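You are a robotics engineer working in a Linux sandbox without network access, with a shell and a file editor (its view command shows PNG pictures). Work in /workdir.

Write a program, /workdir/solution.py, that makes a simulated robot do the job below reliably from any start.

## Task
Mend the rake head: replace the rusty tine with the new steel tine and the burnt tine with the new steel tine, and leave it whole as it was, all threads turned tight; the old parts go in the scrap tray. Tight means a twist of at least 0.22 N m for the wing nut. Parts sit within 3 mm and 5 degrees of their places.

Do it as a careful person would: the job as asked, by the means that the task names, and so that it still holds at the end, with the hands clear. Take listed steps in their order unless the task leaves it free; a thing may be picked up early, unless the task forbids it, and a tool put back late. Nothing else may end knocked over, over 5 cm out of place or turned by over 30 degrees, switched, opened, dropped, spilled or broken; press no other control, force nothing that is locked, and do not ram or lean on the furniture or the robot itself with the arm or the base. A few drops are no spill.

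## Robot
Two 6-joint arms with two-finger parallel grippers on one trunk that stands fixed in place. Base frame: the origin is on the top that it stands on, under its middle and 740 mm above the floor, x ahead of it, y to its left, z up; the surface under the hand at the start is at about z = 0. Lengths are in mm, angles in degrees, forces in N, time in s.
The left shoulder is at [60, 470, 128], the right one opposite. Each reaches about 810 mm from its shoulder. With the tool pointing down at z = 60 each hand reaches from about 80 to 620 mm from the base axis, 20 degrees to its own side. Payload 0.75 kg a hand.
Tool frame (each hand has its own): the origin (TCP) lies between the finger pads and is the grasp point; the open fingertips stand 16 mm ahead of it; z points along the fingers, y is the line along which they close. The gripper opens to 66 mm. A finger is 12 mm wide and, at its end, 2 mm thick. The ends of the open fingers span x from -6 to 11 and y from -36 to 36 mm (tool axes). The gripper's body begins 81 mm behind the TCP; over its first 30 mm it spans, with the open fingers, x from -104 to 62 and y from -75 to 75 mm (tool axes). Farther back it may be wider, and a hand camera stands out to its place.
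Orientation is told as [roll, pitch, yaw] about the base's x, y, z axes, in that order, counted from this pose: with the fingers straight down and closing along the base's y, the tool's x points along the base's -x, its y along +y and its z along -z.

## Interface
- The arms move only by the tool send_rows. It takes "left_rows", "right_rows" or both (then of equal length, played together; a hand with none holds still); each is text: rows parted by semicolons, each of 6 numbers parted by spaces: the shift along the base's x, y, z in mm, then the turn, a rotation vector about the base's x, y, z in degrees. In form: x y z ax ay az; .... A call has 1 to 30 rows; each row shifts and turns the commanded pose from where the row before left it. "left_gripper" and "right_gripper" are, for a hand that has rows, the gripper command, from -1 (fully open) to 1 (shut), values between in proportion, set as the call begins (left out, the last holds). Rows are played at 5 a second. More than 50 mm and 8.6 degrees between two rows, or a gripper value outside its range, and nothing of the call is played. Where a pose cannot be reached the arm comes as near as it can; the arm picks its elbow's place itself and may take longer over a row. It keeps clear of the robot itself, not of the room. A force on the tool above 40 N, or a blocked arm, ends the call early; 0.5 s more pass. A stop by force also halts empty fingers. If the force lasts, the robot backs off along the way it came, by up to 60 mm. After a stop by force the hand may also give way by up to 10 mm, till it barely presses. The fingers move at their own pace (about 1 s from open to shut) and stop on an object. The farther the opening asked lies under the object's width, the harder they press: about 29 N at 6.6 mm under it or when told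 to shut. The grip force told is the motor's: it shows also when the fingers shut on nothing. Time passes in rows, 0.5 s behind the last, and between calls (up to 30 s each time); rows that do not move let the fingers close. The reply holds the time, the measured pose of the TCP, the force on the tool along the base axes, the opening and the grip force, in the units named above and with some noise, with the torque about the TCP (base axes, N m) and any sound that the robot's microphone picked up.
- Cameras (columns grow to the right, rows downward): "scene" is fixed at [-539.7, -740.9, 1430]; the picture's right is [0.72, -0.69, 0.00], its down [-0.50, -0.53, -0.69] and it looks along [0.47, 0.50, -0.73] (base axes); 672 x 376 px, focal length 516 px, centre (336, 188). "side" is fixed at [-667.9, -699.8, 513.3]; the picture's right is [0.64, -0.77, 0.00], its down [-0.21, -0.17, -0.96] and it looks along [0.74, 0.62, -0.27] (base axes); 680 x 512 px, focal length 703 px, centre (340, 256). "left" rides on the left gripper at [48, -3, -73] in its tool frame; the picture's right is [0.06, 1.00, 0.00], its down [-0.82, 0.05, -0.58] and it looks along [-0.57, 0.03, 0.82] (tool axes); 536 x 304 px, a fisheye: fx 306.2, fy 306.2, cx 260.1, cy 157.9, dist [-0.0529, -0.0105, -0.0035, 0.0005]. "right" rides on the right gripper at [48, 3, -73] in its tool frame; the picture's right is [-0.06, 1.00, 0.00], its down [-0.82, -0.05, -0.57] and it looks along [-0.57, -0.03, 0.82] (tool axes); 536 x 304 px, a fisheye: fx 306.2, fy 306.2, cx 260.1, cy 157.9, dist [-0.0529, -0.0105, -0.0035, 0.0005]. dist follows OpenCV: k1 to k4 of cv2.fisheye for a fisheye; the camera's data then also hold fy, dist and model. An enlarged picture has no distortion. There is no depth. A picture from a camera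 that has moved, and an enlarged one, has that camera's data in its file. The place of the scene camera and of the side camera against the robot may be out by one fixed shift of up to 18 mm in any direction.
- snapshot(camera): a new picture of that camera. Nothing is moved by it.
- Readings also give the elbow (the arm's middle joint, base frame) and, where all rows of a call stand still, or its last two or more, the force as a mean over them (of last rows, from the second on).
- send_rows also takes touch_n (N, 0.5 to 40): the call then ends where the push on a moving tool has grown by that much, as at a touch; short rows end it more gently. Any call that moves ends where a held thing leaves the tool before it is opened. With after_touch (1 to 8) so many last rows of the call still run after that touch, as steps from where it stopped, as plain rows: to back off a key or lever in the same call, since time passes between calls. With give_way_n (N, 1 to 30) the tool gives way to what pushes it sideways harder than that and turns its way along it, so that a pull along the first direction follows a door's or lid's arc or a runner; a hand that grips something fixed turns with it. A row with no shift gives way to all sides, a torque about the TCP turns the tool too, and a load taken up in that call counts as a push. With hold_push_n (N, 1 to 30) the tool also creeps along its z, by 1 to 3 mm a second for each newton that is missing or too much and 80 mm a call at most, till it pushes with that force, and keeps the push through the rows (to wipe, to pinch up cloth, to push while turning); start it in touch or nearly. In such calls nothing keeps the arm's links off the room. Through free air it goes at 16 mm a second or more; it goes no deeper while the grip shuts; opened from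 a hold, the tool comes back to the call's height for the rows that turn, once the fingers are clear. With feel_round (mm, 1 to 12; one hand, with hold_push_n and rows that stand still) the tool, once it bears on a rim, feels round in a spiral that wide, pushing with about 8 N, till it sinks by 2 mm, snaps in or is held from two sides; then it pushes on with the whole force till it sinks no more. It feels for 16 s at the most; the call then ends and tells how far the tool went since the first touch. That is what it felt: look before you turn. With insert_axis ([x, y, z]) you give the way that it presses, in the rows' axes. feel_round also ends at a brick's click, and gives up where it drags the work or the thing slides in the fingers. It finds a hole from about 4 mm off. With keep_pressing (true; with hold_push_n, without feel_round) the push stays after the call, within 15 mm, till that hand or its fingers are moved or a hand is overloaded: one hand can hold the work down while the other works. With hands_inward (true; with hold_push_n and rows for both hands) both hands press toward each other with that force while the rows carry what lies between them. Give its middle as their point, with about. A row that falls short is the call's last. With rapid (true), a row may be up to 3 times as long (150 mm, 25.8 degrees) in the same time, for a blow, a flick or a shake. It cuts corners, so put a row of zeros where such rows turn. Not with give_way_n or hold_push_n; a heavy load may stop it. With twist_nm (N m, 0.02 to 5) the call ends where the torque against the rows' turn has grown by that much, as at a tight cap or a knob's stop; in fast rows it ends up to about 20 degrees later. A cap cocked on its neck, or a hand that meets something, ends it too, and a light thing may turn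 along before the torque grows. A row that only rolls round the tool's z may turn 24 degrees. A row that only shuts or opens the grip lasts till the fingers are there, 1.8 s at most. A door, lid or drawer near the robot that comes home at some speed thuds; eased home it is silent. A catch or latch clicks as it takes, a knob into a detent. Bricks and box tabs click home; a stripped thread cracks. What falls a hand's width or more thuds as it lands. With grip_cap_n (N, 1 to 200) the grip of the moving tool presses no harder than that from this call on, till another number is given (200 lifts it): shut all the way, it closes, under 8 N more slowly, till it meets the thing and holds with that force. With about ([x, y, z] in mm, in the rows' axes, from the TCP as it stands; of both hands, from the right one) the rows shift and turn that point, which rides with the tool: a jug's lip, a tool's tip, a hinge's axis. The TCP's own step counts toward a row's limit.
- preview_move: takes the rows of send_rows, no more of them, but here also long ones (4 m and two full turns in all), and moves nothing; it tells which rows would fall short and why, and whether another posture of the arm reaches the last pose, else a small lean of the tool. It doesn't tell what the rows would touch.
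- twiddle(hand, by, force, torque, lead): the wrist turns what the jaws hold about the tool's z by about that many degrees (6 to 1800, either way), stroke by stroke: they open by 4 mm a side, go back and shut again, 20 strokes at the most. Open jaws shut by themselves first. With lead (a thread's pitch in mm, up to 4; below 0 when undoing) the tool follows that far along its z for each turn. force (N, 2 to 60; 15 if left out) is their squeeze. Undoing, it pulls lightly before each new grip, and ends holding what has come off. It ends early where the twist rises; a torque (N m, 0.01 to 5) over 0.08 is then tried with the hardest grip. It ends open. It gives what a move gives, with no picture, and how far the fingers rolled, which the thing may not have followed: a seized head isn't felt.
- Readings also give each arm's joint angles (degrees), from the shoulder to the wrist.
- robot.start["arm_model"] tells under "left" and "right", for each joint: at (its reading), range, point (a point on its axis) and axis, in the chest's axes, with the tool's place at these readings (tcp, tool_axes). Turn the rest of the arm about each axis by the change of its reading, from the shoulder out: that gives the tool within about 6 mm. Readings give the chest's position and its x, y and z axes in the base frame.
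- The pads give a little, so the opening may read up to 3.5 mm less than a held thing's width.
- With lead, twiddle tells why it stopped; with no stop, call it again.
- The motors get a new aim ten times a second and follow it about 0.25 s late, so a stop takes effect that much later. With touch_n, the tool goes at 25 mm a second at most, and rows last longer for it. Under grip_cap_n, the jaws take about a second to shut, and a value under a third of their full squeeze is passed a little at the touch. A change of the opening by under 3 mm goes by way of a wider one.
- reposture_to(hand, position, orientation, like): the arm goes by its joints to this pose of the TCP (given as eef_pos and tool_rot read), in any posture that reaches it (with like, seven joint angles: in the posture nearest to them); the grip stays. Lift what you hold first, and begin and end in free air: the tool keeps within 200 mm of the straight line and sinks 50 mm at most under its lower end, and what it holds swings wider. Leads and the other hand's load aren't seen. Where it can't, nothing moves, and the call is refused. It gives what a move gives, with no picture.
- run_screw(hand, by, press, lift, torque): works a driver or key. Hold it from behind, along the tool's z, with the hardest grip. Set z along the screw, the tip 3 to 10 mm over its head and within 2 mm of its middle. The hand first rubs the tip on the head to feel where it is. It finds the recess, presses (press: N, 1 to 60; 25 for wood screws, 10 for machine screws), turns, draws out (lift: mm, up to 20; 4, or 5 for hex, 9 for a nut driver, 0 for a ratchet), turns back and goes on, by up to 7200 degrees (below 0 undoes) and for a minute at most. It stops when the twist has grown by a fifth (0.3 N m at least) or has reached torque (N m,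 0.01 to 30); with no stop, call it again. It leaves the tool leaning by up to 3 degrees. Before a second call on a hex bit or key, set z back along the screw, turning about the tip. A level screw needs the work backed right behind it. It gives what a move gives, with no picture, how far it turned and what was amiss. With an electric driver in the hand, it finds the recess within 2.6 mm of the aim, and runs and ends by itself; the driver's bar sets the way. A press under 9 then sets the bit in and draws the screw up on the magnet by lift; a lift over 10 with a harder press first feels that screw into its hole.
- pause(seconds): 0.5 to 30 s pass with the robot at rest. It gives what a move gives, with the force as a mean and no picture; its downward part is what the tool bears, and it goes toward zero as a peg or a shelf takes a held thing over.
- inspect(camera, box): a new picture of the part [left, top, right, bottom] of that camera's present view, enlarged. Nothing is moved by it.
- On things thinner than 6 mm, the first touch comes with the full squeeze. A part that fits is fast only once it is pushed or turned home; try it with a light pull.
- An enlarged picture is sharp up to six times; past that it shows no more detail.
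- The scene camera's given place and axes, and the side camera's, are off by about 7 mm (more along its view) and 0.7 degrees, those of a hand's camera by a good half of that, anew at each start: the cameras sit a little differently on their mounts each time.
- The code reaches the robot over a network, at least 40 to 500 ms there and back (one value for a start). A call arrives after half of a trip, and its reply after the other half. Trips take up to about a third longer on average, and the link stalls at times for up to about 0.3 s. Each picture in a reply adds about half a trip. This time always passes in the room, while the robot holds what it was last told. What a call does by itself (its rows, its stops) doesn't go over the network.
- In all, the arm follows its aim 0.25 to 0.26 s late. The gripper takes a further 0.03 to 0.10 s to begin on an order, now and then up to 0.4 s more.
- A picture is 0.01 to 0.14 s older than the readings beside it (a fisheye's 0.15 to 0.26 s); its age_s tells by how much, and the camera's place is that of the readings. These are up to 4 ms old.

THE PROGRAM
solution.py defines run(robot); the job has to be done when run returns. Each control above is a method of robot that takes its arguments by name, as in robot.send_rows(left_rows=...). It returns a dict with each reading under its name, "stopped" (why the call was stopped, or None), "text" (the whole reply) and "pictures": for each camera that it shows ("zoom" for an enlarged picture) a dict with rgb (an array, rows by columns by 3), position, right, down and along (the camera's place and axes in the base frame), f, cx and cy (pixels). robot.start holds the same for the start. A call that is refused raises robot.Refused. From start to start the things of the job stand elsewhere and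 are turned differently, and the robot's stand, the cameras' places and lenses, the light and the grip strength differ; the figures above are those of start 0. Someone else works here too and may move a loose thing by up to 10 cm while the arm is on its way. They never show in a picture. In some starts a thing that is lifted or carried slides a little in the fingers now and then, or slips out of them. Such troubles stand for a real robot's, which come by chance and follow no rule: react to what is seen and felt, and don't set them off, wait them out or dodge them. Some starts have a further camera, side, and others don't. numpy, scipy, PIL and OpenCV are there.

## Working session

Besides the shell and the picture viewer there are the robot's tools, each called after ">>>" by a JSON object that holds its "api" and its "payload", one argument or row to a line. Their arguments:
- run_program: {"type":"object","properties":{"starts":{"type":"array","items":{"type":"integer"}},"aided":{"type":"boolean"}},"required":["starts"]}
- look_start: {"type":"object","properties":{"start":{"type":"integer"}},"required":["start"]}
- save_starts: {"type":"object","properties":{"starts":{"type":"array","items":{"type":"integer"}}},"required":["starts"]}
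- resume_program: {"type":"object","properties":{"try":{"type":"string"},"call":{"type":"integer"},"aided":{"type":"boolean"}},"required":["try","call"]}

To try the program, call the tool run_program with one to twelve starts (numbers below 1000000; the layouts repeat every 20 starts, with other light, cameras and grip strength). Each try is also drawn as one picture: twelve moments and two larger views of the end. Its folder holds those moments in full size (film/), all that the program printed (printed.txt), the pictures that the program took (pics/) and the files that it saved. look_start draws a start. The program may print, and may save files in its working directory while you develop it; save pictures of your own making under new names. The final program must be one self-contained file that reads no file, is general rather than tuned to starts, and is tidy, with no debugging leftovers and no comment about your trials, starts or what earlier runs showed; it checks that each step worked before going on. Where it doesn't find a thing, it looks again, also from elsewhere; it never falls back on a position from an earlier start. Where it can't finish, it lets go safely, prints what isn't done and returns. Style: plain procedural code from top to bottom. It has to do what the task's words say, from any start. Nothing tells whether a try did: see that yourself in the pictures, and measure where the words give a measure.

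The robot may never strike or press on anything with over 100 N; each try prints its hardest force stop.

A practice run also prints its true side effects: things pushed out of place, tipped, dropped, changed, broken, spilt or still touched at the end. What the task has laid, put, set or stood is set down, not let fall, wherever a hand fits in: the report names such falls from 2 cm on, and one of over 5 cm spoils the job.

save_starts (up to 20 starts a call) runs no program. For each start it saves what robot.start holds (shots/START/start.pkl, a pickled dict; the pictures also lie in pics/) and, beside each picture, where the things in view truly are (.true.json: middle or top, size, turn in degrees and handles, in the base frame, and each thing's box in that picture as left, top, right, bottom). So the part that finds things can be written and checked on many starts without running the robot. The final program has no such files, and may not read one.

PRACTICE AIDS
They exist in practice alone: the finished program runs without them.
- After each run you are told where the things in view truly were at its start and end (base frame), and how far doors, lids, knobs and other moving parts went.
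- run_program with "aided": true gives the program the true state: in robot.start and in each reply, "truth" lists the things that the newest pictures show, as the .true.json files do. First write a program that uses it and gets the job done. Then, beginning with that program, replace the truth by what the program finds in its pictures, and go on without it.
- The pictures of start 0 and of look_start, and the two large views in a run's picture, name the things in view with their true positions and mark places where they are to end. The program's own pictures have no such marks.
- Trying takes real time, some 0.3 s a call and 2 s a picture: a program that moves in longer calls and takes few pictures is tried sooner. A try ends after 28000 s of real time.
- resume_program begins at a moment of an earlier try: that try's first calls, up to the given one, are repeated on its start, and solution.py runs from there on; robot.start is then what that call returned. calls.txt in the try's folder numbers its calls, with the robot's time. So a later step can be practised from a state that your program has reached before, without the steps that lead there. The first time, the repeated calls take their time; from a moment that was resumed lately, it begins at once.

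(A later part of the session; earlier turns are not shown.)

>>> {"api": "run_program", "payload": {
  "starts": [140,145,147,146],
  "aided": true
}}

```text
start 140: the program ran to its end; ended at 1817 s after 1017 calls; force stops 4, the hardest at 57 N; side effects: none; picture: runs/019_start140/film.png
truly, at the start (base frame, mm): steel tine middle [310.0, 280.0, 72.0], turned -90.0 degrees; steel tine middle [310.0, 240.0, 72.0], turned -90.0 degrees; steel tine middle [310.0, 200.0, 72.0], turned -90.0 degrees; steel tine middle [310.0, 160.0, 72.0], turned -90.0 degrees; steel tine middle [310.0, 120.0, 72.0], turned -90.0 degrees; steel tine middle [286.0, 474.0, 79.0], turned -90.0 degrees; steel tine middle [310.0, 40.0, 72.0], turned -90.0 degrees; steel tine middle [286.0, 418.0, 79.0], turned -90.0 degrees; steel tine middle [310.0, -40.0, 72.0], turned -90.0 degrees; steel tine middle [310.0, -80.0, 72.0], turned -90.0 degrees; keeper strip middle [310.0, 100.0, 127.0], turned -90.0 degrees; wing nut middle [310.0, 260.0, 144.0], turned -90.0 degrees; wing nut middle [310.0, 100.0, 144.0], turned -90.0 degrees; wing nut middle [310.0, -60.0, 144.0], turned -90.0 degrees; rusty tine middle [310.0, 80.0, 72.0], turned -90.0 degrees; burnt tine middle [310.0, 0.0, 72.0], turned -90.0 degrees
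truly, at the end (base frame, mm): steel tine middle [310.0, 280.0, 72.0], turned -90.0 degrees; steel tine middle [310.0, 240.0, 72.0], turned -90.0 degrees; steel tine middle [310.0, 201.0, 72.0], turned -90.0 degrees; steel tine middle [310.0, 161.0, 72.0], turned -90.0 degrees; steel tine middle [310.0, 121.0, 72.0], turned -90.0 degrees; steel tine middle [230.0, 41.0, 12.0], turned -8.0 degrees; steel tine middle [136.0, -175.0, 5.0], turned -28.0 degrees; steel tine middle [295.0, 37.0, 19.0], turned 166.0 degrees; steel tine middle [310.0, -40.0, 72.0], turned -90.0 degrees; steel tine middle [310.0, -80.0, 72.0], turned -89.0 degrees; keeper strip middle [310.0, 101.0, 127.0], turned -90.0 degrees; wing nut middle [206.0, 361.0, 8.0], turned -67.0 degrees; wing nut middle [310.0, 101.0, 151.0], turned 148.0 degrees; wing nut middle [309.0, -59.0, 151.0], turned 57.0 degrees; rusty tine middle [332.0, -274.0, 9.0], turned -38.0 degrees; burnt tine middle [310.0, 0.0, 72.0], turned -90.0 degrees
237 trouble: the left hand was stopped on its way
254 trouble: a hand met something
275 trouble: a hand met something at a wing nut
294 trouble: a hand met something
313 trouble: a hand met something
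313 GAVE UP take_nut_off
414 trouble: a new tine was stopped on its way
431 trouble: a hand met something
443 trouble: a hand met something
455 trouble: a hand met something
469 trouble: a hand met something
469 GAVE UP fit_tine
502 trouble: the right hand was stopped on its way
539 trouble: a tine is not where it lay
569 trouble: the jaws missed a tine
599 trouble: the jaws missed a tine
619 trouble: a tine is not where it lay
619 GAVE UP scrap_tine
652 trouble: a hand met something
668 trouble: the left hand was stopped on its way
676 trouble: the left hand was stopped on its way
684 trouble: the left hand was stopped on its way
692 trouble: the left hand was stopped on its way
692 GAVE UP fit_tine
699 trouble: the keeper strip is not where it was
764 trouble: a hand met something at a wing nut
778 trouble: a hand met something at a wing nut
792 trouble: a hand met something
807 trouble: a hand met something
921 trouble: a hand met something
938 trouble: the left hand was stopped on its way
959 trouble: a hand met something
976 trouble: the left hand was stopped on its way
993 trouble: the left hand was stopped on its way
993 GAVE UP put_nut_on
1017 Not done: replacing the rusty tine, replacing the burnt tine, putting the keeper strip back, tightening the wing nuts.

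start 145: the program ran to its end; ended at 2030 s after 970 calls; force stops 0; side effects: rake rusty tine was dropped, not set down; picture: runs/019_start145/film.png
truly, at the start (base frame, mm): steel tine middle [260.0, 280.0, 72.0], turned -90.0 degrees; steel tine middle [260.0, 240.0, 72.0], turned -90.0 degrees; steel tine middle [260.0, 200.0, 72.0], turned -90.0 degrees; steel tine middle [260.0, 160.0, 72.0], turned -90.0 degrees; steel tine middle [260.0, 120.0, 72.0], turned -90.0 degrees; steel tine middle [236.0, 474.0, 79.0], turned -90.0 degrees; steel tine middle [260.0, 40.0, 72.0], turned -90.0 degrees; steel tine middle [236.0, 418.0, 79.0], turned -90.0 degrees; steel tine middle [260.0, -40.0, 72.0], turned -90.0 degrees; steel tine middle [260.0, -80.0, 72.0], turned -90.0 degrees; keeper strip middle [260.0, 100.0, 127.0], turned -90.0 degrees; wing nut middle [260.0, 260.0, 144.0], turned -90.0 degrees; wing nut middle [260.0, 100.0, 144.0], turned -90.0 degrees; wing nut middle [260.0, -60.0, 144.0], turned -90.0 degrees; rusty tine middle [260.0, 80.0, 72.0], turned -90.0 degrees; burnt tine middle [260.0, 0.0, 72.0], turned -90.0 degrees
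truly, at the end (base frame, mm): steel tine middle [261.0, 279.0, 72.0], turned -90.0 degrees; steel tine middle [261.0, 239.0, 72.0], turned -90.0 degrees; steel tine middle [261.0, 199.0, 72.0], turned -90.0 degrees; steel tine middle [261.0, 159.0, 72.0], turned -90.0 degrees; steel tine middle [260.0, 119.0, 72.0], turned -90.0 degrees; steel tine middle [261.0, 80.0, 72.0], turned -94.0 degrees; steel tine middle [260.0, 39.0, 72.0], turned -88.0 degrees; steel tine middle [177.0, 191.0, 5.0], turned -131.0 degrees; steel tine middle [260.0, -41.0, 72.0], turned -89.0 degrees; steel tine middle [260.0, -80.0, 72.0], turned -89.0 degrees; keeper strip middle [260.0, 100.0, 127.0], turned -90.0 degrees; wing nut middle [261.0, 259.0, 151.0], turned -48.0 degrees; wing nut middle [260.0, 99.0, 151.0], turned 117.0 degrees; wing nut middle [260.0, -61.0, 151.0], turned 58.0 degrees; rusty tine middle [206.0, 26.0, 5.0], turned -177.0 degrees; burnt tine middle [66.0, -231.0, 5.0], turned 89.0 degrees
77 trouble: the right hand was stopped on its way
270 trouble: the left hand was stopped on its way
361 trouble: the right hand was stopped on its way
403 trouble: a part is nowhere to be seen
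445 trouble: a part is nowhere to be seen
495 trouble: a hand met something
520 trouble: a hand met something
520 GAVE UP scrap_tine
533 trouble: row 2 steps farther than a row can; nothing moved
552 trouble: a tine does not come out
608 trouble: a tine does not come out
663 trouble: the left hand was stopped on its way
704 trouble: a part lies out of reach
720 trouble: a hand met something
733 trouble: a hand met something
742 trouble: a tine is not where it lay
742 GAVE UP fit_tine
749 trouble: the keeper strip is not where it was
867 trouble: the left hand was stopped on its way
969 Not done: replacing the rusty tine, replacing the burnt tine, putting the keeper strip back, tightening the wing nuts.

start 147: the program ran to its end; ended at 3327 s after 939 calls; force stops 0; side effects: rake burnt tine was dropped, not set down; picture: runs/019_start147/film.png
truly, at the start (base frame, mm): steel tine middle [310.0, 210.0, 72.0], turned -90.0 degrees; steel tine middle [310.0, 170.0, 72.0], turned -90.0 degrees; steel tine middle [286.0, 524.0, 79.0], turned -90.0 degrees; steel tine middle [310.0, 90.0, 72.0], turned -90.0 degrees; steel tine middle [286.0, 468.0, 79.0], turned -90.0 degrees; steel tine middle [310.0, 10.0, 72.0], turned -90.0 degrees; steel tine middle [310.0, -30.0, 72.0], turned -90.0 degrees; keeper strip middle [310.0, 150.0, 127.0], turned -90.0 degrees; wing nut middle [310.0, 310.0, 144.0], turned -90.0 degrees; wing nut middle [310.0, 150.0, 144.0], turned -90.0 degrees; wing nut middle [310.0, -10.0, 144.0], turned -90.0 degrees; rusty tine middle [310.0, 130.0, 72.0], turned -90.0 degrees; burnt tine middle [310.0, 50.0, 72.0], turned -90.0 degrees; scrap tray top [310.0, -215.0, 4.0], turned -90.0 degrees; rake beam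 middle [375.0, 150.0, 114.0], turned -90.0 degrees; scrap tray middle [310.0, -215.0, 15.0], turned -90.0 degrees
truly, at the end (base frame, mm): steel tine middle [311.0, 211.0, 72.0], turned -90.0 degrees; steel tine middle [311.0, 171.0, 72.0], turned -90.0 degrees; steel tine middle [310.0, 50.0, 72.0], turned -90.0 degrees; steel tine middle [311.0, 91.0, 72.0], turned -89.0 degrees; steel tine middle [359.0, 211.0, 43.0], turned 142.0 degrees; steel tine middle [311.0, 11.0, 72.0], turned -90.0 degrees; steel tine middle [311.0, -29.0, 72.0], turned -90.0 degrees; keeper strip middle [311.0, 150.0, 127.0], turned -90.0 degrees; wing nut middle [311.0, 311.0, 151.0], turned 146.0 degrees; wing nut middle [311.0, 151.0, 151.0], turned 127.0 degrees; wing nut middle [311.0, -9.0, 151.0], turned 59.0 degrees; rusty tine middle [353.0, -227.0, 9.0], turned -10.0 degrees; burnt tine middle [305.0, -198.0, 9.0], turned -91.0 degrees; scrap tray top [322.0, -221.0, 4.0], turned -96.0 degrees; rake beam middle [376.0, 151.0, 114.0], turned -90.0 degrees; scrap tray middle [322.0, -221.0, 15.0], turned -96.0 degrees
84 trouble: the right hand was stopped on its way
257 trouble: the left hand was stopped on its way
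341 trouble: a tine does not come out
379 trouble: a hand met something
410 trouble: a hand met something
432 trouble: the jaws missed a tine
461 trouble: the jaws missed a tine
497 trouble: the jaws missed a tine
497 GAVE UP fit_tine
530 trouble: the right hand was stopped on its way
569 trouble: the keeper strip is not where it was
729 trouble: the left hand was stopped on its way
771 trouble: a hand met something at a wing nut
780 trouble: a wing nut is not where it was
847 trouble: the jaws missed a wing nut
939 Not done: replacing the rusty tine, replacing the burnt tine, putting the keeper strip back, tightening the wing nuts.

start 146: the program ran to its end; ended at 2103 s after 754 calls; force stops 4, the hardest at 47 N; side effects: none; picture: runs/019_start146/film.png
truly, at the start (base frame, mm): steel tine middle [236.0, 422.0, 78.0], turned -85.0 degrees; steel tine middle [236.0, 368.0, 79.0], turned -90.0 degrees; keeper strip middle [260.0, 50.0, 127.0], turned -90.0 degrees; wing nut middle [260.0, 210.0, 144.0], turned -90.0 degrees; wing nut middle [260.0, 50.0, 144.0], turned -90.0 degrees; wing nut middle [260.0, -110.0, 144.0], turned -90.0 degrees; scrap tray top [260.0, -315.0, 4.0], turned -90.0 degrees; rake beam middle [325.0, 50.0, 114.0], turned -90.0 degrees; scrap tray middle [260.0, -315.0, 15.0], turned -90.0 degrees
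truly, at the end (base frame, mm): steel tine middle [187.0, 92.0, 5.0], turned 171.0 degrees; keeper strip middle [259.0, 49.0, 127.0], turned -90.0 degrees; wing nut middle [259.0, 210.0, 151.0], turned 132.0 degrees; wing nut middle [312.0, 90.0, 11.0], turned 73.0 degrees; wing nut middle [260.0, -110.0, 151.0], turned 69.0 degrees; rusty tine middle [287.0, -325.0, 9.0], turned -91.0 degrees; burnt tine middle [221.0, -330.0, 9.0], turned -147.0 degrees; scrap tray top [259.0, -315.0, 4.0], turned -90.0 degrees; scrap tray middle [259.0, -315.0, 15.0], turned -90.0 degrees; rake beam middle [325.0, 50.0, 114.0], turned -90.0 degrees; leaflet middle [578.0, 388.0, 133.0], turned -100.0 degrees
320 trouble: a new tine was stopped on its way
339 trouble: a hand met something
352 trouble: a hand met something
365 trouble: a hand met something
378 trouble: a hand met something
378 GAVE UP fit_tine
405 trouble: a tine was stopped on its way
434 trouble: a tine does not come out
471 trouble: the keeper strip is not where it was
598 trouble: a hand met something
684 trouble: the left hand was stopped on its way
692 trouble: the left hand was stopped on its way
700 trouble: the left hand was stopped on its way
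708 trouble: the left hand was stopped on its way
708 GAVE UP put_nut_on
754 Not done: replacing the rusty tine, replacing the burnt tine, putting the keeper strip back, tightening the wing nuts.
```

```bash
cd /workdir; ls; ls runs | tail -20; wc -l src/*.py; for d in runs/019_*; do echo == $d; grep -E "====|PRINT|STOP|   in |END|SOUND|TESTDROP" $d/trace.txt | cut -c1-170 | head -120; done
```

```text
__pycache__
dev
mont.py
pics
runs
shots
solution.py
src
src_bak16
src_bak17
src_bak18
start0
summ.py
014_start47
014_start51
015_start60
015_start65
016_start106
016_start80
016_start84
016_start87
017_start100
017_start104
017_start107
017_start114
018_start120
018_start124
018_start127
018_start131
019_start140
019_start145
019_start146
019_start147
    93 src/a_base.py
   124 src/a_shapes.py
   194 src/b_model.py
   394 src/c_sight.py
   291 src/d_move.py
   240 src/e_bearings.py
   277 src/f_nuts.py
   169 src/g_strip.py
   291 src/h_tines.py
   115 src/y_run.py
  2188 total
== runs/019_start140
   0 ==== step 1 survey clock 0 real 0
   4 ==== step 2 take_nut_off -160 clock 8 real 25
  84 ==== step 3 take_nut_off 0 clock 160 real 349
 167 ==== step 4 take_nut_off 160 clock 320 real 639
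 235     TESTDROP ('nut', 160) <271.5 260.3 195.6 y23.4 t1.3>
 236     SOUND heard thud
 237  PRINT trouble: the left hand was stopped on its way
 237     in attempt:2214 > take_nut_off:1524 > park_nut:1493 > travel:1086 > require:973
 254  PRINT trouble: a hand met something
 254     in attempt:2214 > take_nut_off:1523 > pick_up_nut:1508 > reach_round_nut:1395 > settle:1011 > require:973
 275  PRINT trouble: a hand met something at a wing nut
 275     in attempt:2214 > take_nut_off:1523 > pick_up_nut:1508 > reach_round_nut:1396 > require:973
 294  PRINT trouble: a hand met something
 294     in attempt:2214 > take_nut_off:1523 > pick_up_nut:1508 > reach_round_nut:1395 > settle:1011 > require:973
 313  PRINT trouble: a hand met something
 313     in attempt:2214 > take_nut_off:1523 > pick_up_nut:1508 > reach_round_nut:1395 > settle:1011 > require:973
 313  PRINT GAVE UP take_nut_off
 327 ==== step 5 take_strip_off clock 623 real 1172
 360 ==== step 6 find_bad_tines clock 679 real 1293
 366 ==== step 7 scrap_tine rusty tine 22 clock 696 real 1316
 394 ==== step 8 fit_tine left first new tine -20 clock 758 real 1442
 412     TESTDROP first new tine <280.2 87.7 211.7 y-87.1 t1.4>
 413     SOUND heard thud
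 414  PRINT trouble: a new tine was stopped on its way
 414     in attempt:2214 > fit_tine:2071 > insert_tine:2039 > require:973
 431  PRINT trouble: a hand met something
 431     in attempt:2214 > fit_tine:2070 > fetch_tine:1988 > pick_up_tine:1915 > settle:1011 > require:973
 443  PRINT trouble: a hand met something
 443     in attempt:2214 > fit_tine:2070 > fetch_tine:1988 > pick_up_tine:1915 > settle:1011 > require:973
 455  PRINT trouble: a hand met something
 455     in attempt:2214 > fit_tine:2070 > fetch_tine:1988 > pick_up_tine:1915 > settle:1011 > require:973
 469  PRINT trouble: a hand met something
 469     in attempt:2214 > fit_tine:2070 > fetch_tine:1988 > pick_up_tine:1915 > settle:1011 > require:973
 469  PRINT GAVE UP fit_tine
 478 ==== step 9 scrap_tine burnt tine -22 clock 893 real 1691
 500    TESTDROP burnt tine <276.9 -114.7 254.8 y90.1 t9.2>
 501    SOUND heard thud
 502  PRINT trouble: the right hand was stopped on its way
 502     in attempt:2214 > scrap_tine:2022 > bring_tine_over:1955 > travel:1086 > require:973
 539  PRINT trouble: a tine is not where it lay
 539     in attempt:2214 > scrap_tine:2019 > fetch_tine:1988 > pick_up_tine:1914 > expect:1271 > require:973
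 569  PRINT trouble: the jaws missed a tine
 569     in attempt:2214 > scrap_tine:2019 > fetch_tine:1988 > pick_up_tine:1919 > expect:1271 > require:973
 599  PRINT trouble: the jaws missed a tine
 599     in attempt:2214 > scrap_tine:2019 > fetch_tine:1988 > pick_up_tine:1919 > expect:1271 > require:973
 619  PRINT trouble: a tine is not where it lay
 619     in attempt:2214 > scrap_tine:2019 > fetch_tine:1988 > pick_up_tine:1914 > expect:1271 > require:973
 619  PRINT GAVE UP scrap_tine
 624 ==== step 10 fit_tine left second new tine -60 clock 1158 real 2161
 650     TESTDROP second new tine <295.7 62.7 183.9 y-86.9 t3.9>
 651     SOUND heard thud
 652  PRINT trouble: a hand met something
 652     in attempt:2214 > fit_tine:2071 > insert_tine:2046 > settle:1011 > require:973
 668     STOP stopped in row 13 (left hand): the force on the tool passed its limit at 40 N (the readings are from after the
 668  PRINT trouble: the left hand was stopped on its way
 668     in attempt:2214 > fit_tine:2070 > fetch_tine:1988 > pick_up_tine:1912 > travel:1086 > require:973
 676     STOP stopped in row 4 (left hand): the force on the tool passed its limit at 57 N (the readings are from after the 
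 676  PRINT trouble: the left hand was stopped on its way
 676     in attempt:2214 > fit_tine:2070 > fetch_tine:1988 > pick_up_tine:1912 > travel:1086 > require:973
 684     STOP stopped in row 4 (left hand): the force on the tool passed its limit at 40 N (the readings are from after the 
 684  PRINT trouble: the left hand was stopped on its way
 684     in attempt:2214 > fit_tine:2070 > fetch_tine:1988 > pick_up_tine:1912 > travel:1086 > require:973
 692     STOP stopped in row 5 (left hand): the force on the tool passed its limit at 48 N (the readings are from after the 
 692  PRINT trouble: the left hand was stopped on its way
 692     in attempt:2214 > fit_tine:2070 > fetch_tine:1988 > pick_up_tine:1912 > travel:1086 > require:973
 692  PRINT GAVE UP fit_tine
 697 ==== step 11 put_strip_on clock 1285 real 2357
 699  PRINT trouble: the keeper strip is not where it was
 699     in attempt:2214 > put_strip_on:1766 > pick_up_strip:1689 > expect:1271 > require:973
 757 ==== step 12 put_nut_on -160 clock 1418 real 2708
 764  PRINT trouble: a hand met something at a wing nut
 764     in attempt:2214 > put_nut_on:1595 > pick_up_nut:1508 > reach_round_nut:1396 > require:973
 778  PRINT trouble: a hand met something at a wing nut
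 778     in attempt:2214 > put_nut_on:1595 > pick_up_nut:1508 > reach_round_nut:1396 > require:973
 792  PRINT trouble: a hand met something
 792     in attempt:2214 > put_nut_on:1595 > pick_up_nut:1508 > reach_round_nut:1397 > centre_on_nut:1403 > settle:1011 > require:973
 807  PRINT trouble: a hand met something
 807     in attempt:2214 > put_nut_on:1595 > pick_up_nut:1508 > reach_round_nut:1397 > centre_on_nut:1403 > settle:1011 > require:973
 856 ==== step 13 put_nut_on 0 clock 1579 real 2976
 913 ==== step 14 put_nut_on 160 clock 1673 real 3135
 921  PRINT trouble: a hand met something
 921     in attempt:2214 > put_nut_on:1595 > pick_up_nut:1508 > reach_round_nut:1395 > settle:1011 > require:973
 938  PRINT trouble: the left hand was stopped on its way
 938     in attempt:2214 > put_nut_on:1595 > pick_up_nut:1508 > reach_round_nut:1393 > travel:1086 > require:973
 959  PRINT trouble: a hand met something
 959     in attempt:2214 > put_nut_on:1595 > pick_up_nut:1508 > reach_round_nut:1395 > settle:1011 > require:973
 976  PRINT trouble: the left hand was stopped on its way
 976     in attempt:2214 > put_nut_on:1595 > pick_up_nut:1508 > reach_round_nut:1393 > travel:1086 > require:973
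 993  PRINT trouble: the left hand was stopped on its way
 993     in attempt:2214 > put_nut_on:1595 > pick_up_nut:1508 > reach_round_nut:1393 > travel:1086 > require:973
 993  PRINT GAVE UP put_nut_on
1007 ==== step 15 empty_hands clock 1806 real 3307
1014 ==== step 16 withdraw clock 1813 real 3317
1017 PRINT Not done: replacing the rusty tine, replacing the burnt tine, putting the keeper strip back, tightening the wing nuts.
1017 END real 3322
== runs/019_start145
   0 ==== step 1 survey clock 0 real 0
   4 ==== step 2 take_nut_off -160 clock 14 real 37
  75     TESTDROP ('nut', -160) <128.7 -125.4 180.5 y109.7 t0.3>
  76     SOUND heard thud
  77  PRINT trouble: the right hand was stopped on its way
  77     in attempt:2214 > take_nut_off:1524 > park_nut:1493 > travel:1086 > require:973
 111 ==== step 3 take_nut_off 0 clock 217 real 449
 198 ==== step 4 take_nut_off 160 clock 390 real 765
 268     TESTDROP ('nut', 160) <131.5 250.2 179.0 y-52.5 t0.4>
 269     SOUND heard thud
 270  PRINT trouble: the left hand was stopped on its way
 270     in attempt:2214 > take_nut_off:1524 > park_nut:1493 > travel:1086 > require:973
 305 ==== step 5 take_strip_off clock 654 real 1294
 334 ==== step 6 find_bad_tines clock 704 real 1406
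 340 ==== step 7 scrap_tine rusty tine 22 clock 723 real 1434
 359    TESTDROP rusty tine <199.9 87.4 248.3 y90.2 t20.0>
 360    SOUND heard thud
 361  PRINT trouble: the right hand was stopped on its way
 361     in attempt:2214 > scrap_tine:2022 > bring_tine_over:1955 > travel:1086 > require:973
 403  PRINT trouble: a part is nowhere to be seen
 403     in attempt:2214 > scrap_tine:2016 > find_tine:1863 > find_again:1243 > require:973
 445  PRINT trouble: a part is nowhere to be seen
 445     in attempt:2214 > scrap_tine:2016 > find_tine:1863 > find_again:1243 > require:973
 495  PRINT trouble: a hand met something
 495     in attempt:2214 > scrap_tine:2019 > fetch_tine:1988 > pick_up_tine:1915 > settle:1011 > require:973
 520  PRINT trouble: a hand met something
 520     in attempt:2214 > scrap_tine:2019 > fetch_tine:1988 > pick_up_tine:1915 > settle:1011 > require:973
 520  PRINT GAVE UP scrap_tine
 533 ==== step 8 fit_tine left first new tine -20 clock 1165 real 2214
 533  PRINT trouble: row 2 steps farther than a row can; nothing moved
 550     TESTDROP first new tine <235.4 476.3 187.2 y-89.3 t0.2>
 552  PRINT trouble: a tine does not come out
 552     in attempt:2214 > fit_tine:2070 > fetch_tine:1986 > draw_tine:1896 > require:973
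 588 ==== step 9 scrap_tine burnt tine -22 clock 1271 real 2391
 605     TESTDROP burnt tine <269.7 5.4 198.8 y90.8 t1.0>
 608  PRINT trouble: a tine does not come out
 608     in attempt:2214 > scrap_tine:2019 > fetch_tine:1986 > draw_tine:1896 > require:973
 648 ==== step 10 fit_tine left second new tine -100 clock 1397 real 2616
 661     TESTDROP second new tine <224.7 142.5 250.1 y-89.6 t0.1>
 663  PRINT trouble: the left hand was stopped on its way
 663     in attempt:2214 > fit_tine:2071 > insert_tine:2037 > travel:1086 > require:973
 704  PRINT trouble: a part lies out of reach
 704     in attempt:2214 > fit_tine:2070 > fetch_tine:1991 > pick_up_tine:1909 > choose_grasp:1316 > require:973
 720  PRINT trouble: a hand met something
 720     in attempt:2214 > fit_tine:2070 > fetch_tine:1988 > pick_up_tine:1915 > settle:1011 > require:973
 733  PRINT trouble: a hand met something
 733     in attempt:2214 > fit_tine:2070 > fetch_tine:1988 > pick_up_tine:1915 > settle:1011 > require:973
 742  PRINT trouble: a tine is not where it lay
 742     in attempt:2214 > fit_tine:2070 > fetch_tine:1988 > pick_up_tine:1914 > expect:1271 > require:973
 742  PRINT GAVE UP fit_tine
 747 ==== step 11 put_strip_on clock 1581 real 2917
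 749  PRINT trouble: the keeper strip is not where it was
 749     in attempt:2214 > put_strip_on:1766 > pick_up_strip:1689 > expect:1271 > require:973
 805 ==== step 12 put_nut_on -160 clock 1688 real 3163
 848 ==== step 13 put_nut_on 0 clock 1773 real 3326
 865     TESTDROP ('nut', 0) <62.3 176.2 88.9 y-89.8 t0.7>
 867  PRINT trouble: the left hand was stopped on its way
 867     in attempt:2214 > put_nut_on:1600 > slip_nut_over:1531 > travel:1086 > require:973
 919 ==== step 14 put_nut_on 160 clock 1939 real 3656
 962 ==== step 15 empty_hands clock 2019 real 3823
 966 ==== step 16 withdraw clock 2022 real 3828
 969 PRINT Not done: replacing the rusty tine, replacing the burnt tine, putting the keeper strip back, tightening the wing nuts.
 969 END real 3837
== runs/019_start146
   0 ==== step 1 survey clock 0 real 0
   4 ==== step 2 take_nut_off -160 clock 11 real 29
  80 ==== step 3 take_nut_off 0 clock 159 real 341
 164 ==== step 4 take_nut_off 160 clock 330 real 658
 243 ==== step 5 take_strip_off clock 486 real 990
 268 ==== step 6 find_bad_tines clock 532 real 1095
 274 ==== step 7 scrap_tine rusty tine 22 clock 551 real 1117
 302 ==== step 8 fit_tine left first new tine -20 clock 616 real 1238
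 318     TESTDROP first new tine <207.0 29.5 222.2 y-90.1 t0.5>
 319     SOUND heard thud
 320  PRINT trouble: a new tine was stopped on its way
 320     in attempt:2214 > fit_tine:2071 > insert_tine:2039 > require:973
 339  PRINT trouble: a hand met something
 339     in attempt:2214 > fit_tine:2070 > fetch_tine:1988 > pick_up_tine:1915 > settle:1011 > require:973
 352  PRINT trouble: a hand met something
 352     in attempt:2214 > fit_tine:2070 > fetch_tine:1988 > pick_up_tine:1915 > settle:1011 > require:973
 365  PRINT trouble: a hand met something
 365     in attempt:2214 > fit_tine:2070 > fetch_tine:1988 > pick_up_tine:1915 > settle:1011 > require:973
 378  PRINT trouble: a hand met something
 378     in attempt:2214 > fit_tine:2070 > fetch_tine:1988 > pick_up_tine:1915 > settle:1011 > require:973
 378  PRINT GAVE UP fit_tine
 385 ==== step 9 scrap_tine burnt tine -22 clock 745 real 1466
 403     TESTDROP burnt tine <245.5 -362.5 146.9 y89.8 t0.6>
 404     SOUND heard thud
 405  PRINT trouble: a tine was stopped on its way
 405     in attempt:2214 > scrap_tine:2024 > lay_tine_down:1964 > require:973
 417 ==== step 10 fit_tine left second new tine -100 clock 806 real 1587
 431     TESTDROP second new tine <239.2 420.2 167.9 y-90.2 t12.0>
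 434  PRINT trouble: a tine does not come out
 434     in attempt:2214 > fit_tine:2070 > fetch_tine:1986 > draw_tine:1896 > require:973
 469 ==== step 11 put_strip_on clock 902 real 1754
 471  PRINT trouble: the keeper strip is not where it was
 471     in attempt:2214 > put_strip_on:1766 > pick_up_strip:1689 > expect:1271 > require:973
 530 ==== step 12 put_nut_on -160 clock 1007 real 2005
 574 ==== step 13 put_nut_on 0 clock 1094 real 2185
 596     TESTDROP ('nut', 0) <267.4 50.4 183.6 y29.9 t0.4>
 598  PRINT trouble: a hand met something
 598     in attempt:2214 > put_nut_on:1600 > slip_nut_over:1536 > settle:1011 > require:973
 684     STOP stopped in row 9 (left hand): the force on the tool passed its limit at 40 N (the readings are from after the 
 684  PRINT trouble: the left hand was stopped on its way
 684     in attempt:2214 > put_nut_on:1595 > pick_up_nut:1508 > reach_round_nut:1393 > travel:1086 > require:973
 692     STOP stopped in row 7 (left hand): the force on the tool passed its limit at 40 N (the readings are from after the 
 692  PRINT trouble: the left hand was stopped on its way
 692     in attempt:2214 > put_nut_on:1595 > pick_up_nut:1508 > reach_round_nut:1393 > travel:1086 > require:973
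 700     STOP stopped in row 5 (left hand): the force on the tool passed its limit at 47 N (the readings are from after the 
 700  PRINT trouble: the left hand was stopped on its way
 700     in attempt:2214 > put_nut_on:1595 > pick_up_nut:1508 > reach_round_nut:1393 > travel:1086 > require:973
 708     STOP stopped in row 5 (left hand): the force on the tool passed its limit at 47 N (the readings are from after the 
 708  PRINT trouble: the left hand was stopped on its way
 708     in attempt:2214 > put_nut_on:1595 > pick_up_nut:1508 > reach_round_nut:1393 > travel:1086 > require:973
 708  PRINT GAVE UP put_nut_on
 713 ==== step 14 put_nut_on 160 clock 2030 real 4017
 747 ==== step 15 empty_hands clock 2091 real 4151
 751 ==== step 16 withdraw clock 2095 real 4156
 754 PRINT Not done: replacing the rusty tine, replacing the burnt tine, putting the keeper strip back, tightening the wing nuts.
 754 END real 4166
== runs/019_start147
   0 ==== step 1 survey clock 0 real 0
   4 ==== step 2 take_nut_off -160 clock 17 real 40
  82     TESTDROP ('nut', -160) <174.1 -95.2 181.1 y92.2 t0.3>
  83     SOUND heard thud
  84  PRINT trouble: the right hand was stopped on its way
  84     in attempt:2214 > take_nut_off:1524 > park_nut:1493 > travel:1086 > require:973
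 118 ==== step 3 take_nut_off 0 clock 260 real 494
 189 ==== step 4 take_nut_off 160 clock 425 real 808
 255     TESTDROP ('nut', 160) <186.5 268.2 179.2 y-39.7 t0.6>
 256     SOUND heard thud
 257  PRINT trouble: the left hand was stopped on its way
 257     in attempt:2214 > take_nut_off:1524 > park_nut:1493 > travel:1086 > require:973
 294 ==== step 5 take_strip_off clock 694 real 1326
 320 ==== step 6 find_bad_tines clock 746 real 1443
 326 ==== step 7 scrap_tine rusty tine 22 clock 766 real 1473
 341  PRINT trouble: a tine does not come out
 341     in attempt:2214 > scrap_tine:2019 > fetch_tine:1986 > draw_tine:1896 > require:973
 359 ==== step 8 fit_tine left first new tine -20 clock 846 real 1631
 377     TESTDROP first new tine <300.1 124.4 219.9 y-90.6 t0.5>
 379  PRINT trouble: a hand met something
 379     in attempt:2214 > fit_tine:2071 > insert_tine:2046 > settle:1011 > require:973
 410  PRINT trouble: a hand met something
 410     in attempt:2214 > fit_tine:2070 > fetch_tine:1988 > pick_up_tine:1915 > settle:1011 > require:973
 432  PRINT trouble: the jaws missed a tine
 432     in attempt:2214 > fit_tine:2070 > fetch_tine:1988 > pick_up_tine:1919 > expect:1271 > require:973
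 461  PRINT trouble: the jaws missed a tine
 461     in attempt:2214 > fit_tine:2070 > fetch_tine:1988 > pick_up_tine:1919 > expect:1271 > require:973
 497  PRINT trouble: the jaws missed a tine
 497     in attempt:2214 > fit_tine:2070 > fetch_tine:1988 > pick_up_tine:1919 > expect:1271 > require:973
 497  PRINT GAVE UP fit_tine
 503 ==== step 9 scrap_tine burnt tine -22 clock 1143 real 2128
 528    TESTDROP burnt tine <301.8 -246.0 189.1 y89.8 t0.4>
 529    SOUND heard thud, thud
 530  PRINT trouble: the right hand was stopped on its way
 530     in attempt:2214 > scrap_tine:2022 > bring_tine_over:1955 > travel:1086 > require:973
 541 ==== step 10 fit_tine left second new tine -100 clock 1221 real 2261
 567 ==== step 11 put_strip_on clock 1289 real 2381
 569  PRINT trouble: the keeper strip is not where it was
 569     in attempt:2214 > put_strip_on:1766 > pick_up_strip:1689 > expect:1271 > require:973
 635 ==== step 12 put_nut_on -160 clock 1445 real 2769
 677 ==== step 13 put_nut_on 0 clock 1540 real 2947
 712 ==== step 14 put_nut_on 160 clock 1620 real 3105
 727     TESTDROP ('nut', 160) <255.3 294.2 185.7 y15.4 t0.1>
 728     SOUND heard thud
 729  PRINT trouble: the left hand was stopped on its way
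 729     in attempt:2214 > put_nut_on:1600 > slip_nut_over:1531 > travel:1086 > require:973
 771  PRINT trouble: a hand met something at a wing nut
 771     in attempt:2214 > put_nut_on:1595 > pick_up_nut:1508 > reach_round_nut:1396 > require:973
 780  PRINT trouble: a wing nut is not where it was
 780     in attempt:2214 > put_nut_on:1595 > pick_up_nut:1508 > reach_round_nut:1394 > expect:1271 > require:973
 847  PRINT trouble: the jaws missed a wing nut
 847     in attempt:2214 > put_nut_on:1595 > pick_up_nut:1511 > expect:1271 > require:973
 932 ==== step 15 empty_hands clock 3314 real 6489
 936 ==== step 16 withdraw clock 3319 real 6495
 939 PRINT Not done: replacing the rusty tine, replacing the burnt tine, putting the keeper strip back, tightening the wing nuts.
 939 END real 6504
```

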